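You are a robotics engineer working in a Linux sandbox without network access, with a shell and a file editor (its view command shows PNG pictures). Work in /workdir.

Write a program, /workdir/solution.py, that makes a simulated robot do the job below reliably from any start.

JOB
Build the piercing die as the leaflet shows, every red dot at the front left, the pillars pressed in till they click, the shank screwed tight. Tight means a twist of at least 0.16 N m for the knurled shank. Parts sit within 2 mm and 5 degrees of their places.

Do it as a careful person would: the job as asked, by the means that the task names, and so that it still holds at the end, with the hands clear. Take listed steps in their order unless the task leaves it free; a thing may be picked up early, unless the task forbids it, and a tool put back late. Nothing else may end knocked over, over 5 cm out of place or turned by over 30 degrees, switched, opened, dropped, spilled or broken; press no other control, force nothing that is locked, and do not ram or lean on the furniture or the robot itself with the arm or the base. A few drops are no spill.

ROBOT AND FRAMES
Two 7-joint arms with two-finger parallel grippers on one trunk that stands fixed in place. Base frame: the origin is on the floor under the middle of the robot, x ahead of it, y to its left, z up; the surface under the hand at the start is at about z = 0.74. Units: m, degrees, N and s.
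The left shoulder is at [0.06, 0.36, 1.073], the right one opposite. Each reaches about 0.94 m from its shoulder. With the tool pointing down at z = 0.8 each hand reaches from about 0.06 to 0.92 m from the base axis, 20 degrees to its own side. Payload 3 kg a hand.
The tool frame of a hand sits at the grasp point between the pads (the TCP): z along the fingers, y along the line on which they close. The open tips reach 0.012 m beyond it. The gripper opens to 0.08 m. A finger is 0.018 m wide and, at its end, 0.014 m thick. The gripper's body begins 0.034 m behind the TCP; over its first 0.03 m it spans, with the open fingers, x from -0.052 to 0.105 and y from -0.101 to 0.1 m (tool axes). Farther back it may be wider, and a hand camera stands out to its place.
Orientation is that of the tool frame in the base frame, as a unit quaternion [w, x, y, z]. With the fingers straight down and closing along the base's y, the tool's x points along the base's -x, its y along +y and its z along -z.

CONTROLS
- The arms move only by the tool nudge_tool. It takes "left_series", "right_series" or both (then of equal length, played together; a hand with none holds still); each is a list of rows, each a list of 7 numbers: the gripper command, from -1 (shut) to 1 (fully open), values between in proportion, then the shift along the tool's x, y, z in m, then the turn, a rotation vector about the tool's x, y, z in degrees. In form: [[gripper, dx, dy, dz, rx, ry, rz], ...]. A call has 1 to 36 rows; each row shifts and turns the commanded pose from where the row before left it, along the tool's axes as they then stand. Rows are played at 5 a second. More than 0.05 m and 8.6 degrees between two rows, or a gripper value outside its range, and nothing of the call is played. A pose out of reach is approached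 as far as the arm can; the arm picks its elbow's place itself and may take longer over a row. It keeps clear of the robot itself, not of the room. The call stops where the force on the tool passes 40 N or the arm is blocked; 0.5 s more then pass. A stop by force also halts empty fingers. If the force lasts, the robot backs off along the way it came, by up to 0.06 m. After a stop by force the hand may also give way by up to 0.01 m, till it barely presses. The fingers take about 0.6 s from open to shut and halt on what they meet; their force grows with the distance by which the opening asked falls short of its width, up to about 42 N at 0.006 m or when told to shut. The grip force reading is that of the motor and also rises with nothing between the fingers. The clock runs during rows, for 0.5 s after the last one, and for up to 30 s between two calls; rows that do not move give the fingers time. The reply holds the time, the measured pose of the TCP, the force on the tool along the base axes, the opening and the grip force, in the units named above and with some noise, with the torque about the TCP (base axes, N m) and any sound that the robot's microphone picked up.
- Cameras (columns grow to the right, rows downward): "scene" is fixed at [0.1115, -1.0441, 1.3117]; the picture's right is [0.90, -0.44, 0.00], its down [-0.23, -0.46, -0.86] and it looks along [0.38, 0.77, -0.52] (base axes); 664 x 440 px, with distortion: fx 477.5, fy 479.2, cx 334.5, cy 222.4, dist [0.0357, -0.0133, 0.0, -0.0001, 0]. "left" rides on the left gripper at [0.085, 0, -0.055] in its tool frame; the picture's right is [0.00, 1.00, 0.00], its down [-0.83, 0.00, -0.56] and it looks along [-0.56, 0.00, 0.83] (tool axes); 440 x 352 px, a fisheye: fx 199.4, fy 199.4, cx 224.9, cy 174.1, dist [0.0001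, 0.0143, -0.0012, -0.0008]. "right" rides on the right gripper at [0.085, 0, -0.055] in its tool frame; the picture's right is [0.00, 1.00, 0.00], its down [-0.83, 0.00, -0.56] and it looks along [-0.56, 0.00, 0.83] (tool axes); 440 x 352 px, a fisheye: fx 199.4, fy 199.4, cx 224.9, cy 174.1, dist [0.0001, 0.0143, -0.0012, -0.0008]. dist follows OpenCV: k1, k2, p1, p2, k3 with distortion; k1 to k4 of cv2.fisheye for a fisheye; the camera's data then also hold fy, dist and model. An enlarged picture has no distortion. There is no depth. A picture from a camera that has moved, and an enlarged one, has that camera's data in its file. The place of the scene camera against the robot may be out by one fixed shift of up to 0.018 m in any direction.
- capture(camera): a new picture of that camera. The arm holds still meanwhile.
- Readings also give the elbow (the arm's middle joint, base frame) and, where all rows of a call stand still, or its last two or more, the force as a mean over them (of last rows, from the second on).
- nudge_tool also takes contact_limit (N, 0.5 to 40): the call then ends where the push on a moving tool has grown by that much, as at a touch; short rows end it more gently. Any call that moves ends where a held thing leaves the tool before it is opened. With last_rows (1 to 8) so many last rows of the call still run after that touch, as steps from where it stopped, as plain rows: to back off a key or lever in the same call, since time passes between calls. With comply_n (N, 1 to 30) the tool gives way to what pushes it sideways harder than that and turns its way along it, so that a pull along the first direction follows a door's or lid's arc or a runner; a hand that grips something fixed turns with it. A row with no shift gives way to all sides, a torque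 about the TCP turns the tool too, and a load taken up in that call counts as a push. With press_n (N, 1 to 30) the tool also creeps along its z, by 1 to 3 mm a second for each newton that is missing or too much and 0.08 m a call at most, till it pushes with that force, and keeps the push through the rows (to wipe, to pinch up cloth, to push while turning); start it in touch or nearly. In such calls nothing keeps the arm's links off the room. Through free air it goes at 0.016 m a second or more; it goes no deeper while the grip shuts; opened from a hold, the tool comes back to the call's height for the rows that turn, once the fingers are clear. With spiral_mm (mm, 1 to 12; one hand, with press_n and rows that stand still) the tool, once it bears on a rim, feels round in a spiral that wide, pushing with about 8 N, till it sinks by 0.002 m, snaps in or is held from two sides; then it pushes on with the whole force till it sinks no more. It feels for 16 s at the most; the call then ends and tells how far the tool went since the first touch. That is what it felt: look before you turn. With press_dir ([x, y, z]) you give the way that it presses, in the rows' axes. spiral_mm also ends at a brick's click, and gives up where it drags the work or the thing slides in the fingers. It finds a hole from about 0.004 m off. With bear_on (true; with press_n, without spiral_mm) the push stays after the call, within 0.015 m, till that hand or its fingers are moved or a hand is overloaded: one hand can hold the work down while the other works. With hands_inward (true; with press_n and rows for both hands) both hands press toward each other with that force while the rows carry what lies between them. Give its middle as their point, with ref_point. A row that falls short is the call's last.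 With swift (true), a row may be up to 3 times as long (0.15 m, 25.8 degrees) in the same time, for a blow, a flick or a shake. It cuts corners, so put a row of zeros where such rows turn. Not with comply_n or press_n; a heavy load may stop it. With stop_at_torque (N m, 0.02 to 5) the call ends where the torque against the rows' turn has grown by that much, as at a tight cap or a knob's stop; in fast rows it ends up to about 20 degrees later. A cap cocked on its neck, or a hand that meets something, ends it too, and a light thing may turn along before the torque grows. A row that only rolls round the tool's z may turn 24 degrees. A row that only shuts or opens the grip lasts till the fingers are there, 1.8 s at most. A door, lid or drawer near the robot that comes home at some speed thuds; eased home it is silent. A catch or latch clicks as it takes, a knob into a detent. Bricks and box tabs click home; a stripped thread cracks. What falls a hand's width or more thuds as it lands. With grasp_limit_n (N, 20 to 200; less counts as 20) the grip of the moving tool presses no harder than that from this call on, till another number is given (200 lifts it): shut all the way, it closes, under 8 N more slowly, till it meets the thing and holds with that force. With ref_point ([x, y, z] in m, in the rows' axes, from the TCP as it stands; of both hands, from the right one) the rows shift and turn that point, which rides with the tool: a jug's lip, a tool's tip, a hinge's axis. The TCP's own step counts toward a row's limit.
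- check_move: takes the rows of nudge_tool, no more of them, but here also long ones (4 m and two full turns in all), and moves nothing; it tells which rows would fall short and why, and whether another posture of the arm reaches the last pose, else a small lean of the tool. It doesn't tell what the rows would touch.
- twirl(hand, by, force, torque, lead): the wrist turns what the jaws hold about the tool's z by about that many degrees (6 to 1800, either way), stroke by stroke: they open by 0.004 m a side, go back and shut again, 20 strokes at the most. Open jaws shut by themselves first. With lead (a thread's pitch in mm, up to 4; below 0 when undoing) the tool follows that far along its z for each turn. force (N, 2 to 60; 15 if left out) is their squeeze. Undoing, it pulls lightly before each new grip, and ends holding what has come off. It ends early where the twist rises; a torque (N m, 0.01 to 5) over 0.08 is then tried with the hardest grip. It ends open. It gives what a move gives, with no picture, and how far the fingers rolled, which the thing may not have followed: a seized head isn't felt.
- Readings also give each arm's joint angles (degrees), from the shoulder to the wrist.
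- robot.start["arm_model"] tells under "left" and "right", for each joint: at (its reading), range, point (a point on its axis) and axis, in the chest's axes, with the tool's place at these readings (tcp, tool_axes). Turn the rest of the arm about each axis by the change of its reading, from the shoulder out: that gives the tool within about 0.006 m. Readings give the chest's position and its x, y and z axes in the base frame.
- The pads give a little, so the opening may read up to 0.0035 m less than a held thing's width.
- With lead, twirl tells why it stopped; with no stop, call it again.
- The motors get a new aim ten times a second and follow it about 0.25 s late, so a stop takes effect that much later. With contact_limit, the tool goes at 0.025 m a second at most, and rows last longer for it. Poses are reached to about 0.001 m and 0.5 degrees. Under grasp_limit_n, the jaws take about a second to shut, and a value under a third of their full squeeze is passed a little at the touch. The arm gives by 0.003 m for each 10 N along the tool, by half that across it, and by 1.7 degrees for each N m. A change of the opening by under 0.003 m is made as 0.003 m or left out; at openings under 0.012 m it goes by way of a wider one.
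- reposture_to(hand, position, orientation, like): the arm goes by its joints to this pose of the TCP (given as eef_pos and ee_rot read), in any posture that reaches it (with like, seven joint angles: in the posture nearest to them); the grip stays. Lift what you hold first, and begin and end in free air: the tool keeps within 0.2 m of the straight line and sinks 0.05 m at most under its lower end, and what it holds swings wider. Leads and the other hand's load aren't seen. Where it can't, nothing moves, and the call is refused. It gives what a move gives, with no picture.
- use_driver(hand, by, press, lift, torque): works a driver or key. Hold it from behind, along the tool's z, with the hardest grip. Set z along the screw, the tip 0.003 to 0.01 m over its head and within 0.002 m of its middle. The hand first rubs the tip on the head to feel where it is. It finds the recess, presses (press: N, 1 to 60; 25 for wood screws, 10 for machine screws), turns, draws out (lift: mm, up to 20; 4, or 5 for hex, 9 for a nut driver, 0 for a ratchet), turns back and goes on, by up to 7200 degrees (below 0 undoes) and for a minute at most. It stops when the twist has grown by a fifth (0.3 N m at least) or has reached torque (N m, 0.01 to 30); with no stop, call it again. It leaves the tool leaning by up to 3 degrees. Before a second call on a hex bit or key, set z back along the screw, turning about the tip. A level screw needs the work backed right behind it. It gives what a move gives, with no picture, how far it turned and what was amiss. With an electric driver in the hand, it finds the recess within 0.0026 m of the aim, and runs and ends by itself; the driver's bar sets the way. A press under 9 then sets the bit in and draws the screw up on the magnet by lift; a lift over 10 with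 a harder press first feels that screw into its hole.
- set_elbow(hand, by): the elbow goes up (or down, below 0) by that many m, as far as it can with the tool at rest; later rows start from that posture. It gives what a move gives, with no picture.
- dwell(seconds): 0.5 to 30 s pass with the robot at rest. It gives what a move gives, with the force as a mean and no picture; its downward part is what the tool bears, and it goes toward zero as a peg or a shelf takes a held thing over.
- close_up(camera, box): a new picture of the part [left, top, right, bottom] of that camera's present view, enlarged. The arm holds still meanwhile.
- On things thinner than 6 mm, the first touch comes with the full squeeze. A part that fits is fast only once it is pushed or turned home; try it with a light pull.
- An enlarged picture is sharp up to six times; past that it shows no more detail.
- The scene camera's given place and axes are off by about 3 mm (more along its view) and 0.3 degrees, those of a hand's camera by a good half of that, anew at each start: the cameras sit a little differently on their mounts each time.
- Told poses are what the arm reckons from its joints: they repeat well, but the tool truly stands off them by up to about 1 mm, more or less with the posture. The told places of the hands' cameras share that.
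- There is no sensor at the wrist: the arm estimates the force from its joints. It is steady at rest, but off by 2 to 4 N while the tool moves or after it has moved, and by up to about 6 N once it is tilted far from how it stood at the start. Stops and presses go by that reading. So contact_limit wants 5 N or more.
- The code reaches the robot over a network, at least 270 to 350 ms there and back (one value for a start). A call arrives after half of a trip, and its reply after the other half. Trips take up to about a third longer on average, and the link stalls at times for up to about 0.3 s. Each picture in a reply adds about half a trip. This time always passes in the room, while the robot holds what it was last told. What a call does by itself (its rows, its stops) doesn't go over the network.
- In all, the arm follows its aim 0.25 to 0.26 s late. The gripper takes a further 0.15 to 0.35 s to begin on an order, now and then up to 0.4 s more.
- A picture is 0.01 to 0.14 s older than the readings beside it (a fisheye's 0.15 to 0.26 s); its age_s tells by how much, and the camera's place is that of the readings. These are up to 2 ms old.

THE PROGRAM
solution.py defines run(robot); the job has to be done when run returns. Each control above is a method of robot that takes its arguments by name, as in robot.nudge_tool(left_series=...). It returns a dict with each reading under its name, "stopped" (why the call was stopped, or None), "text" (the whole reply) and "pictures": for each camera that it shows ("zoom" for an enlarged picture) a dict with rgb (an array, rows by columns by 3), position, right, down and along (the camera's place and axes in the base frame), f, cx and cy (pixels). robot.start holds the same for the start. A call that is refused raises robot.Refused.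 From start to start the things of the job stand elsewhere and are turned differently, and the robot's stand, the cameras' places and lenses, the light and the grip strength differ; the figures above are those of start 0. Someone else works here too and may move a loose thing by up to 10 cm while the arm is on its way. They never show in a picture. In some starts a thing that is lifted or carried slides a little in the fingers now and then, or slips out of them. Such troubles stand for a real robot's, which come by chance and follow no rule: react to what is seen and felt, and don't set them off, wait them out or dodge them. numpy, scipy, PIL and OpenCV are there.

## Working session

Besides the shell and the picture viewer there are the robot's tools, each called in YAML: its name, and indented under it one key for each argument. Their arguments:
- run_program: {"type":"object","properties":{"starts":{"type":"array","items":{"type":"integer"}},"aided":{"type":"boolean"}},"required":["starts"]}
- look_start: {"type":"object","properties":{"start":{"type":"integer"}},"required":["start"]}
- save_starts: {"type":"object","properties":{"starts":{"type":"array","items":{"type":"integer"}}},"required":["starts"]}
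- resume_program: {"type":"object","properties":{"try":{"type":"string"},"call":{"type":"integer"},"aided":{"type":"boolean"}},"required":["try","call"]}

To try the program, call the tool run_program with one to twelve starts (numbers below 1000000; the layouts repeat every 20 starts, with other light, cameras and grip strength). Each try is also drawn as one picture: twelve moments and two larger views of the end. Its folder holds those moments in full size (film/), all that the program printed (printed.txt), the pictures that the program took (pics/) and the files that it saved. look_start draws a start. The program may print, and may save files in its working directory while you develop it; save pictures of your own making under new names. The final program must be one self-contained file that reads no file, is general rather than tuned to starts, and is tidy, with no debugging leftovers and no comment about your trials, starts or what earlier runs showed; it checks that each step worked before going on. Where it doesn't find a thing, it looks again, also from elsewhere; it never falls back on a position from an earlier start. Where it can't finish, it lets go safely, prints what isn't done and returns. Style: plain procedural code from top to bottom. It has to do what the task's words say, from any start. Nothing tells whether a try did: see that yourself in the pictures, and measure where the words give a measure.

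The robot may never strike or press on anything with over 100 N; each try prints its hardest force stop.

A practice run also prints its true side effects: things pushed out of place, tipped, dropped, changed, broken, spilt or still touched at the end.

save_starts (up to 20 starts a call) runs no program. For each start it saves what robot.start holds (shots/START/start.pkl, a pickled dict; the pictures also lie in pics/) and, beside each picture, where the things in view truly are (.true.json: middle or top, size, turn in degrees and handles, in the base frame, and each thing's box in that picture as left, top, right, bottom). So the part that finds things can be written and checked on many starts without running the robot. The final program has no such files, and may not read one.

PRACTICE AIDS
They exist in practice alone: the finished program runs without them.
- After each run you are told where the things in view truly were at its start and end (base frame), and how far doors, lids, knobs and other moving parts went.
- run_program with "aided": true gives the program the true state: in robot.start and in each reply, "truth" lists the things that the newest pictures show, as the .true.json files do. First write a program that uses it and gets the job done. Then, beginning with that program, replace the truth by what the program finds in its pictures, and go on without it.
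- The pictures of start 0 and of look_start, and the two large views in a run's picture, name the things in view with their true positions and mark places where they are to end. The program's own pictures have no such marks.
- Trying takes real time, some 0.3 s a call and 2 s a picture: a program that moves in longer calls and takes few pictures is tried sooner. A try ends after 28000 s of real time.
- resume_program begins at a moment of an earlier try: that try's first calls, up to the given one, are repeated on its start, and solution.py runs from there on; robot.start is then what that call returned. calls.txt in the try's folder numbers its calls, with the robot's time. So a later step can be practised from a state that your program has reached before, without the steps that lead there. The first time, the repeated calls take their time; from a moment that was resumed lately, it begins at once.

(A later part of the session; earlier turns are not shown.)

```bash
cd /workdir/dev && cat s6.py s7.py s7b.py s8.py
```

```text
# ---------------------------------------------------------------- keeping clear

def skin_of(solids, spacing):
    """Points spread over the solids' faces."""
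    points = []
    for x, y, low, high, a, b in solids:
        spans = ((x - a, x + a), (y - (b or a), y + (b or a)), (low, high))
        grid = np.stack(np.meshgrid(*[np.linspace(*span, int(np.ptp(span) / spacing) + 2) for span in spans]), -1)
        outer = np.ones(grid.shape[:3], bool)
        outer[1:-1, 1:-1, 1:-1] = False
        grid = grid[outer]
        if not b:
            away = grid[:, :2] - [x, y]
            grid[:, :2] = [x, y] + away * a / np.maximum(norm(away, axis=1, keepdims=True), a)
        points.append(grid)
    return np.vstack(points)


TALLEST_LOOSE = 60 * MM
BODY_SKIN = np.vstack([skin_of(hand_solids(0)[6:11], 11 * MM), skin_of(hand_solids(0)[11:], 25 * MM)])
FINGER_SKIN = skin_of(hand_solids(0)[[1, 3, 5]], 5 * MM)


def hand_skin(gap):
    finger = FINGER_SKIN + [0, gap / 2, 0]
    return np.vstack([finger, finger * [1, -1, 1], BODY_SKIN])


def clearance(points, skip=(), enough=30 * MM):
    """How far the points stay from all known things, each taken with the room under it."""
    nearest = enough
    for thing in THINGS:
        if thing["state"] == "held" or any(thing is other for other in skip):
            continue
        upright = thing["pose"][2, 2] > 0.99
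        reach = 1.2 * thing["radius"] + nearest + (0 if upright else thing["height"])
        near = points[(np.abs(points[:, :2] - thing["pose"][:2, 3]) < reach).all(1)]
        if len(near):
            solids = thing["solids"] - [0, 0, upright, 0, 0, 0]
            nearest = min(nearest, distance_to(solids, apply(inv(thing["pose"]), near)).min())
    return nearest


def room_for(hand, pose, floor=TABLE):
    """The clearance of the hand and of what it holds, a level floor included."""
    arm = ARM[hand]
    points = hand_skin(arm["gap"])
    if arm["held"]:
        points = np.vstack([points, apply(arm["grip"], skin_of(arm["held"]["solids"], 8 * MM))])
    points = apply(pose, points)
    return min(clearance(points), points[:, 2].min() - floor)


def polar(hand, pose):
    """A tool pose as distance and heading from the shoulder, height, lean and the wrist's turn."""
    away, angle = pose[:3, 3] - ARM[hand]["points"][0], heading(hand, pose)
    facing = turn("z", -angle) @ pose
    lean = np.cross(UP, -facing[:3, 2])
    lean *= np.arccos(np.clip(-facing[2, 2], -1, 1)) / max(norm(lean), 1e-9)
    middle = -45 * SIDE[hand]
    spin = middle + wrap(yaw_of(twist(np.r_[0, 0, 0, -lean]) @ facing) - middle)
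    return np.array([np.hypot(*away[:2]), angle, pose[2, 3], *lean[:2], spin])


def from_polar(hand, values):
    distance, angle, z, lean_x, lean_y, spin = values
    return (shift(*ARM[hand]["points"][0][:2], z) @ turn("z", angle) @ twist([distance, 0, 0, lean_x, lean_y, 0])
            @ tool_pose([0, 0, 0], spin))


def travel(hand, goal):
    """Go round the shoulder to the goal, over the things on the bench; with a load slowly and low."""
    start, loaded = ARM[hand]["aim"], bool(ARM[hand]["held"])
    first, last = polar(hand, start), polar(hand, goal)
    change = np.abs(last - first)
    count = int(max(np.hypot(change[0], np.radians(change[1]) * max(first[0], last[0])) / 0.018,
                    (change[1] + change[5] + np.degrees(np.hypot(*change[3:5]))) / 6)) + 1
    ways = first + np.linspace(0, 1, count + 1)[:, None] * (last - first)
    ways[:, 2] = min(first[2], last[2]) if loaded else ways[:, 2]
    wanted = np.clip(min(room_for(hand, start), room_for(hand, goal)) - 0.5 * MM, 8 * MM, 14 * MM)
    for values in ways[1:-1]:
        while values[2] < 1.25 and room_for(hand, from_polar(hand, values), TABLE + TALLEST_LOOSE * (not loaded)) < wanted:
            values[2] += 0.008
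    ways[[0, -1], 2] = first[2], last[2]
    ways[:, 2] = maximum_filter1d(ways[:, 2], 5)
    path = [from_polar(hand, values) for values in ways[::1 if loaded else 2]] + [from_polar(hand, ways[-1]), goal]
    path = [pose for before, pose in zip([start] + path, path) if np.abs(pose - before).max() > 1e-6] or [goal]
    stopped = move(hand, *path, step=0.02 if loaded else 0.045)
    if stopped:
        raise Trouble(f"the {hand} hand was stopped on its way: {stopped}")


def park(hand):
    pose = tool_pose([0.36, 0.6 * SIDE[hand], 1.1])
    if np.abs(ARM[hand]["aim"] - pose).max() > 0.01:
        travel(hand, pose)


# ---------------------------------------------------------------- looking round

def go_above(hand, x, y):
    """Bring the hand's camera high above a point of the bench, or as near to that as it gets."""
    pose = tool_pose([x + 0.07, y, 1.07], 0, 10)
    away = np.r_[pose[:2, 3] - ARM[hand]["points"][0][:2], 0]
    park(OTHER[hand])
    for step in (0, 2, -2, 4, -4, 6, -6, 8, -8, *range(-10, -60, -3)):
        goal = shift(*(step * 0.01 * away / norm(away))) @ pose
        if strain(hand, goal) < 0.8:
            travel(hand, goal)
            return


def nearer_hand(y):
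    return "left" if y > 0 else "right"


def learn_bench_colour(pictures):
    for hand in {picture["hand"] for picture in pictures}:
        pixels = [smooth(picture)[::8, ::8].reshape(-1, 3) for picture in pictures if picture["hand"] == hand]
        ARM[hand]["bench"] = np.median(np.vstack(pixels), 0)


def sweep(places):
    """Pictures of the bench before and behind each place, taken with the nearer hand."""
    pictures = []
    for x, y in sorted(places, key=lambda place: nearer_hand(place[1])):
        go_above(nearer_hand(y), x, y)
        pictures += [photo(nearer_hand(y), around([x + ahead, y, TABLE], 0.21)) for ahead in (-0.09, 0.13)]
    return pictures


def bench_places(stagger):
    x, y = known("lower shoe")[0]["pose"][:2, 3]
    return ([(x - 0.15, y + along + stagger) for along in np.arange(-0.5, 0.61, 0.2)]
            + [(x + 0.05, y + along - stagger) for along in np.arange(0.6, -0.61, -0.2)])


def calibrate(hand):
    """Find how the camera sits on the hand, by turning it round a hole of the lower shoe at two heights."""
    shoe = known("lower shoe")[0]
    hole = apply(shoe["pose"], [-76 * MM * SIDE[hand], 0, shoe["height"]])
    facing = shift(*hole) @ turn("z", heading(hand, shift(*hole)))
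    spins = -45 * SIDE[hand] + np.array([-115, 0, 115])
    for lean in range(0, 41, 5):
        poses = [facing @ turn("y", -lean) @ tool_pose([0, 0, height], spin)
                 for height, order in ((0.17, 1), (0.06 + lean * MM, -1)) for spin in spins[::order]]
        if max(strain(hand, pose) for pose in poses) < 0.7:
            break
    park(OTHER[hand])
    pictures = []
    for pose in poses:
        while room_for(hand, pose) < 15 * MM or apply(pose, hand_skin(ARM[hand]["gap"]))[:, 2].min() < TABLE + 0.07:
            pose = lifted(pose, 10 * MM)
        travel(hand, pose)
        pictures.append(photo(hand, around(hole, 0.05)))
    for reach in (5 * MM, 2 * MM, 1 * MM):
        score = fit([shoe], pictures, [4, 4, 0, 0, 0, 1], reach=reach, mount_play=[3, 3, 3, 0.25, 0.25, 0.25])
    ARM[hand].update(mount=inv(pictures[0]["told"]) @ pictures[0]["pose"], shoe=shoe["pose"])
    print(hand, "lean", lean, "score", round(score, 2), DEBUG_six(ARM[hand]["mount"]), DEBUG_six(shoe["pose"]))  # DEBUG
    return score


def survey():
    """Find everything on the bench and calibrate both hand cameras."""
    for hand in SIDE:
        move(hand, lifted(ARM[hand]["aim"], max(0.0, 1.08 - ARM[hand]["aim"][2, 3])))
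    pictures = []
    for place in ((0.52, -0.2), (0.55, -0.4), (0.52, 0.05), (0.36, -0.1), (0.66, -0.2), (0.5, 0.3), (0.5, -0.65)):
        if not known("lower shoe"):
            pictures += sweep([place])
            learn_bench_colour(pictures)
            take_stock(pictures, ["lower shoe"])
    if not known("lower shoe"):
        raise Trouble("the lower shoe is not to be found")
    known("lower shoe")[0]["state"] = "fixed"
    pictures += sweep(bench_places(0.0))
    learn_bench_colour(pictures)
    find_leaflet(pictures)
    take_stock(pictures, ["pillar"])
    for hand in SIDE:
        calibrate(hand)
    for picture in pictures:
        picture["pose"] = picture["told"] @ ARM[picture["hand"]]["mount"]
    THINGS[:] = known("lower shoe") + known("leaflet")
    take_stock(pictures)
    for stagger in (0.1, 0.05):
        if missing():
            pictures += sweep(bench_places(stagger))
            if not known("leaflet"):
                find_leaflet(pictures)
            take_stock(pictures)
    for rack in known("rack"):
        rack["state"] = "fixed"
    for kind in SHAPES:
        if kind not in ("rack", "leaflet"):
            LOST.extend(new_thing(kind, known("lower shoe")[0]["pose"]) for _ in range(1 + (kind in TWICE) - len(known(kind))))
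    print("stock", missing(), [(t["kind"], t["pose"][:2, 3].round(3).tolist(), round(t["DEBUG_score"], 2)) for t in THINGS])  # DEBUG


# ---------------------------------------------------------------- finding a thing that was moved or has fallen

def tinted(picture, colour):
    """1 where the picture has this colour and no known thing accounts for it."""
    red, _, blue = np.moveaxis(hues(picture), 2, 0)
    low, high = TINTS[colour]
    mask = np.float32((blue - red > low) & (blue - red < high))
    for thing in THINGS:
        if TINTS[thing.get("colour", colour)] == TINTS[colour]:
            for solid in thing["solids"] + np.array([0, 0, 0, 1, 1.5, 0]) * MM:
                paint_out(picture, mask, apply(thing["pose"], skin_of([solid], max(solid[4:].max() / 3, 5 * MM))))
        for x, y, radius in thing.get("holes", []):
            paint_out(picture, mask, apply(thing["pose"], ring(radius, thing["height"] / MM, x, y)[:, :3]))
    return mask


def resting_place(picture, pixel, radius):
    """Where a ball that shows at this pixel would lie on the bench or on a known thing."""
    for z in np.arange(TABLE + 0.14, TABLE + radius, -2 * MM):
        place = onto_plane(picture, pixel, z)
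        if clearance(place + [[0, 0, 0], [0, 0, -radius]], enough=radius) < 0 < clearance(place, enough=radius):
            return place[0] + MM * UP
    return onto_plane(picture, pixel, TABLE + radius)[0]


def stray_places(thing, pictures):
    """The places where a patch of about the round thing's colour and size shows."""
    places = []
    for picture in pictures:
        mask = cv2.morphologyEx(tinted(picture, thing["colour"]), cv2.MORPH_OPEN, np.ones((3, 3)))
        mask = cv2.morphologyEx(mask, cv2.MORPH_CLOSE, np.ones((5, 5)))
        _, _, stats, middles = cv2.connectedComponentsWithStats(np.uint8(mask))
        for (left, top, width, height, area), pixel in zip(stats[1:], middles[1:]):
            scale = picture["f"] / apply(inv(picture["pose"]), onto_plane(picture, pixel, TABLE))[0, 2]
            share = area / (scale ** 2 * thing["width"] * thing["height"])
            inside = min(left, top) > 0 and left + width < mask.shape[1] and top + height < mask.shape[0]
            if inside and 0.12 < share < 3 and max(width, height) < 1.5 * scale * (thing["height"] + thing["width"]):
                places.append(resting_place(picture, pixel, thing["radius"]))
    return places


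def stray_dots(thing, pictures):
    """The places of the red dots that belong to no known plate."""
    places = []
    for picture in pictures:
        dots = [project(picture, apply(other["pose"], other["dot"])) for other in THINGS if "dot" in other]
        places += [resting_place(picture, pixel, thing["height"]) for pixel in red_dots(picture)
                   if all(norm(pixel - dot) > 6 for dot in dots)]
    return places


def overlap(thing, pictures):
    """How well the round thing's outline agrees with the patch of its colour, 0 to 1."""
    shares = []
    for picture in pictures:
        outside = blank(picture)
        for solid in thing["solids"]:
            paint_out(picture, outside, apply(thing["pose"], skin_of([solid], 4 * MM)))
        if "tinted" not in picture:
            picture["tinted"] = cv2.morphologyEx(tinted(picture, thing["colour"]), cv2.MORPH_OPEN, np.ones((3, 3)))
        near = cv2.erode(outside, np.ones((25, 25))) == 0
        patch = picture["tinted"] * near
        shares.append((patch * (1 - outside)).sum() / (np.maximum(patch, 1 - outside).sum() + 1))
    return float(np.mean(shares))


def round_guesses(thing, pictures, place):
    """The likeliest poses of a round thing near a place, standing or lying."""
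    floor, reach = place[2] - thing["radius"], 8 * MM + thing["height"] / 4
    yaws = np.arange(0, 180 if last_word(thing) in EITHER_END_UP else 360, 0.3 / (thing["height"] + 0.01))
    rated = []
    for pose in [standing(*place[:2], z=floor)] + [lying(thing["kind"], *place[:2], yaw, floor) for yaw in yaws]:
        rated.append((best_pose(thing, pictures, grid_poses(pose, reach, 1.5 * MM), 1.5 * MM), thing["pose"]))
    best = sorted(rated[1:], key=lambda entry: -entry[0])[:4]
    return [pose for _, pose in rated[:1] + best] + [flipped(thing, best[0][1])]


def flat_guesses(thing, pictures, place):
    """The likeliest poses of a plate whose dot is near a place, level on the bench or propped on something."""
    picture, found = pictures[0], []
    pixel = min(red_dots(picture) + [np.array([-999, -999])], key=lambda pixel: norm(pixel - project(picture, place)))
    for heights, pitches, rolls in (((0,), (0,), (0,)), (range(0, 49, 8), (-16, -8, 0, 8, 16), (-24, -12, 0, 12, 24))):
        rated = []
        for height in heights:
            dot = onto_plane(picture, pixel, TABLE + thing["height"] + height * MM)[0]
            for lean in [turn("y", pitch) @ turn("x", roll) @ shift(*-thing["dot"]) for pitch in pitches for roll in rolls]:
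                poses = np.array([shift(*dot) @ turn("z", yaw) for yaw in np.arange(0, 360, 1.2)]) @ lean
                rated.append((best_pose(thing, pictures, poses, 2.5 * MM), thing["pose"]))
        found += [pose for _, pose in sorted(rated, key=lambda entry: -entry[0])[:3]]
    return found


def flipped(thing, pose):
    return pose @ shift(z=thing["height"]) @ turn("x", 180)


def settle(thing):
    """Take a thing that is all but level on the bench to be just so."""
    x, y, z = middle_of(thing)
    axis = thing["pose"][:3, 2]
    if is_lying(thing):
        rest = lying(thing["kind"], x, y, np.degrees(np.arctan2(axis[1], axis[0])))
    else:
        rest = standing(x, y, yaw_of(thing["pose"]))
    if abs(apply(rest, [0, 0, thing["height"] / 2])[2] - z) < 3.5 * MM and norm(rest[:3, 2] - axis) < 0.03 + 0.1 * thing["round"]:
        thing["pose"] = rest


def inspect(thing, place, former=None):
    """Look closely at a place from two sides, and see if and how the thing is there."""
    hand, pictures = nearer_hand(place[1]), []
    reach = thing["height"] / 2 + 0.035 if thing["round"] else thing["radius"] * (2 if former is None else 1.2)
    for aside in (-0.08, 0.08):
        go_above(hand, place[0] - aside / 3, place[1] + aside)
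        pictures.append(photo(hand, around(place, reach)))
    poses = [former] if former is not None else (round_guesses if thing["round"] else flat_guesses)(thing, pictures, place)
    rated = []
    for pose in poses:
        thing["pose"] = pose
        for near in (3 * MM, 1.2 * MM):
            play = [3, 3, 3, 4, 4, 4] if former is None else [2, 2, 0, 0, 0, 0]
            score = fit([thing], pictures, play, pivot=shift(*middle_of(thing)), reach=near)
        cover = overlap(thing, pictures) if thing["round"] else 0.5
        rated.append((score * (0.5 + cover), thing["pose"]))
        print("   guess", round(score, 2), round(cover, 2), (middle_of(thing) * 1000).round(1), thing["pose"][:3, 2].round(2))  # DEBUG
    score, thing["pose"] = max(rated, key=lambda entry: entry[0])
    DEBUG_mark("inspect " + thing["kind"], thing); DEBUG_LOG[-1]["place"] = place  # DEBUG
    if former is None:
        settle(thing)
    return score > (0.3 if former is None else 0.42)


def search(thing):
    """Find a lost thing again: where it stood, then round where it was last seen, then on the whole bench."""
    last, front = middle_of(thing), known("lower shoe")[0]["pose"][0, 3] - 0.25
    found = thing["kind"] in IN_RACK and "stood" in thing and inspect(
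        thing, apply(thing["stood"], [0, 0, thing["height"] / 2]), thing["stood"])
    for places in ([last[:2]], around(last, 0.13)[:, :2], bench_places(0.0), bench_places(0.1)):
        if found:
            break
        tried = []
        strays = (stray_places if thing["round"] else stray_dots)(thing, sweep(places))
        for place in sorted(strays, key=lambda place: norm(place - last)):
            if not found and len(tried) < 6 and front < place[0] < front + 0.7 and all(norm(place - old) > 0.02 for old in tried):
                tried.append(place)
                found = inspect(thing, place)
    print("  search", thing["kind"], found, DEBUG_six(thing["pose"]))  # DEBUG
    if found:
        THINGS.append(thing)
        LOST[:] = [other for other in LOST if other is not thing]
    else:
        thing.update(pose=shift(*last), sought=True)


# ---------------------------------------------------------------- choosing a grip

# For each part: how far down from its top the fingers may take it, and how far above its seat they may let go.
HOLDS = {"dowel": ((16, 10), 8), "button": ((18, 10), 12), "pillar": ((30,), 0), "collar": ((20, 12), 65),
         "spring": ((22, 14), 40), "punch": ((18, 10), 16), "shank": ((28,), 0), "block": ((14, 8, 4), 2),
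         "plate": ((9, 7), 2), "shoe": ((22, 14), 2)}


def tips_beyond(thing, pitch):
    """How far the fingers reach down beyond the grasp point at this pitch: their corners, or on a round part's axis."""
    c, s = np.cos(np.radians(pitch)), abs(np.sin(np.radians(pitch)))
    return (min(12 / c, 8 / (s + 1e-9)) if thing["round"] and not is_lying(thing) else 12 * c + 9 * s) * MM


def side_grips(thing):
    """Grips on a lying part. The cheap ones, across its foot, leave its top free for the other hand."""
    found = []
    foot = min(thing["height"] / 2, thing["height"] - 24 * MM)
    radius = next(solid[4] for solid in thing["solids"] if solid[3] > foot)
    for rank, beyond in enumerate((min(radius - 1.8 * MM, 11 * MM), min(radius - 3.2 * MM, 7 * MM))):
        for pitch in (0, 10, -10, 20, -20, 30, -30, 40, -40):
            reach = shift(z=beyond - tips_beyond(thing, pitch)) @ turn("y", pitch)
            ways = [(0 if pitch >= 0 else 6, foot, 0, 2 * radius, 0)]
            ways += [(6, thing["height"] / 2, yaw, 2 * radius, 0) for yaw in (0, 180)]
            if thing["height"] < 0.06:
                ways += [(8, thing["height"] / 2, yaw, thing["height"], x) for yaw in (90, -90) for x in (0, 6 * MM, -6 * MM)]
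            for cost, along, yaw, width, x in ways:
                pose = shift(z=along) @ turn("y", 90) @ turn("z", yaw) @ shift(x) @ reach
                found.append((cost + 2 * rank + (abs(pitch) / 15) ** 1.5 + 100 * abs(x), pose, width))
    return found


def top_grips(thing):
    found = []
    heavy = {"shoe": 3.0, "block": 1.0}.get(last_word(thing), 0.5)
    offsets = (0,) if thing["round"] else (0, -11, 11, -22, 22, -33, 33)
    for rank, depth in enumerate(depth for depth in HOLDS[last_word(thing)][0] if depth * MM < thing["height"]):
        for pitch in (0, 8, -8, 16, -16, 24, -24, 32, -32, 40, -40):
            z = thing["height"] - depth * MM + tips_beyond(thing, pitch)
            cost = 3 * rank + (abs(pitch) / 12) ** 1.5 + 0.1 * (pitch < 0) + 8 * (thing["kind"] == "shank" and pitch != 0)
            found += [(cost + heavy * (offset / 14) ** 2, tool_pose([offset * MM, 0, z], yaw, pitch), thing["width"])
                      for offset in offsets for yaw in ((0,) if thing["round"] else (0, 180))]
    return found


def spins_of(thing, pose):
    """The poses in which the thing is the same as in this one."""
    if not thing["round"]:
        return [pose]
    if abs(pose[2, 2]) > 0.5:
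        return [pose @ turn("z", yaw) for yaw in range(0, 360, 15)]
    ends = [pose, flipped(thing, pose)] if last_word(thing) in EITHER_END_UP else [pose]
    return [end @ turn("z", np.degrees(np.arctan2(-end[2, 1], -end[2, 0]))) for end in ends]


def reach_cost(hand, pose, rise):
    worst = strain(hand, pose)
    worst = max([worst] + [strain(hand, lifted(pose, share * rise)) for share in (0.5, 1) if worst < 0.97])
    return 3 * worst ** 2 if worst < 0.97 else np.inf


def tight_cost(room, least):
    return np.inf if room < least else 4 * (1 - min(room / (14 * MM), 1)) ** 2


def cheapest(hand, options, rise, limit):
    """Of options (cost, tool pose, ...), the cheapest once the arm's reach is counted in."""
    best = (limit,)
    for cost, pose, *rest in sorted(options, key=lambda entry: entry[0]):
        if cost < best[0]:
            cost += reach_cost(hand, pose, rise)
            best = min(best, (cost, pose, *rest), key=lambda entry: entry[0])
    return best if len(best) > 1 else None


def ways_to_take(hand, thing, grip, width):
    options = []
    for frame in spins_of(thing, thing["pose"]):
        pose = frame @ grip
        for spare, cost in ((9 * MM, 0), (5.5 * MM, 1), (3 * MM, 3)):
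            points = apply(pose, hand_skin(width + 2 * spare))
            if points[:, 2].min() > TABLE + 0.5 * MM and clearance(points, [t for t in THINGS if t is not thing]) > 2.5 * MM:
                cost += tight_cost(clearance(points, [thing]), 1.5 * MM) + 0.002 * abs(polar(hand, pose)[5])
                options.append((cost, pose, width + 2 * spare))
    return options


def ways_to_seat(hand, thing, grip, width, seat, slack=0.0):
    options = []
    if thing["kind"] == "shank" and seat[2, 3] > TABLE + 0.1 and tilt_of(grip @ turn("y", 180)) > 3:
        return options
    for frame in spins_of(thing, seat):
        points = apply(frame @ grip, hand_skin(width + 8 * MM))
        for fall in (*range(0, 20, 2), *range(20, 70, 4)):
            if fall > HOLDS[last_word(thing)][1] * (seat[2, 3] > TABLE + 4 * MM and seat[2, 2] > 0.9):
                break
            if clearance(points + fall * MM * UP, [thing]) > 1.5 * MM - slack and points[:, 2].min() > TABLE + 0.5 * MM - slack:
                room = clearance(points + (fall + 12) * MM * UP, [thing])
                cost = tight_cost(room, 5 * MM - slack) + 0.2 * np.sqrt(fall) + 0.002 * abs(polar(hand, frame @ grip)[5])
                options.append((cost, frame @ grip, fall * MM))
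                break
    return options


def plan_for(thing, seats, rise):
    """The best way to take the thing so that it can be put at one of the seats, or None; a lying part needs no seat."""
    best = {"cost": 30.0}
    for cost, grip, width in sorted((side_grips if is_lying(thing) else top_grips)(thing), key=lambda entry: entry[0]):
        for hand in SIDE:
            own = cost + (hand == "left")
            taking = own < best["cost"] and cheapest(hand, ways_to_take(hand, thing, grip, width), 0.09, best["cost"] - own)
            if not taking:
                continue
            seating = (0, grip, 0) if is_lying(thing) else cheapest(
                hand, [way for seat in seats for way in ways_to_seat(hand, thing, grip, width, seat)],
                rise, best["cost"] - own - taking[0])
            if seating:
                best = {"cost": own + taking[0] + seating[0], "hand": hand, "thing": thing, "grip": grip,
                        "width": width, "take": taking[1], "gap": taking[2]}
    return best if "hand" in best else None


def way_from_grip(hand, seats, rise):
    """For the held part the best of these seats, turned as suits the hand, and its fall from there; or None."""
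    arm = ARM[hand]
    ways = [way for seat in seats
            for way in ways_to_seat(hand, arm["held"], inv(arm["grip"]), arm["width"], seat, slack=1.2 * MM)]
    best = cheapest(hand, ways, rise, 99)
    return best and (best[1] @ arm["grip"], best[2])


def plan_meeting(hand):
    """Poses for the hand that holds a part crosswise and for the other one to take it by its top, or None."""
    arm, other = ARM[hand], OTHER[hand]
    thing, skin = arm["held"], hand_skin(arm["held"]["width"] + 14 * MM)
    grips = []
    for depth in (26, 20, 16, 13, 11, 9, 7):
        if depth <= HOLDS[last_word(thing)][0][0] and len(grips) < 6:
            poses = [arm["grip"] @ tool_pose([0, 0, thing["height"] + (12 - depth) * MM], yaw) for yaw in range(0, 360, 20)]
            grips = [pose for pose in poses if distance_to(hand_solids(arm["width"]), apply(pose, skin)).min() > 2.5 * MM]
    x = known("lower shoe")[0]["pose"][0, 3]
    for z in np.arange(0.82, 1.05, 0.02):
        options = []
        for place in [(x - back, y, z) for back in (0.1, 0.14) for y in (0, -0.07, 0.07)]:
            for pose in [tool_pose(place, -SIDE[hand] * yaw, pitch) for yaw in (90, 70) for pitch in (-45, -55)]:
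                if room_for(hand, pose) > 15 * MM and strain(hand, pose) < 0.5:
                    for grip in grips:
                        ends = [pose @ grip, pose @ grip @ shift(z=-0.06)]
                        points = np.vstack([apply(end, skin) for end in ends])
                        if min(clearance(points), points[:, 2].min() - TABLE) > 15 * MM:
                            options.append((0.002 * abs(polar(other, ends[0])[5] + 45 * SIDE[other]), ends[0], pose))
        best = cheapest(other, options, 0.04, 0.9)
        if best:
            return best[2], best[1]
    return None
```

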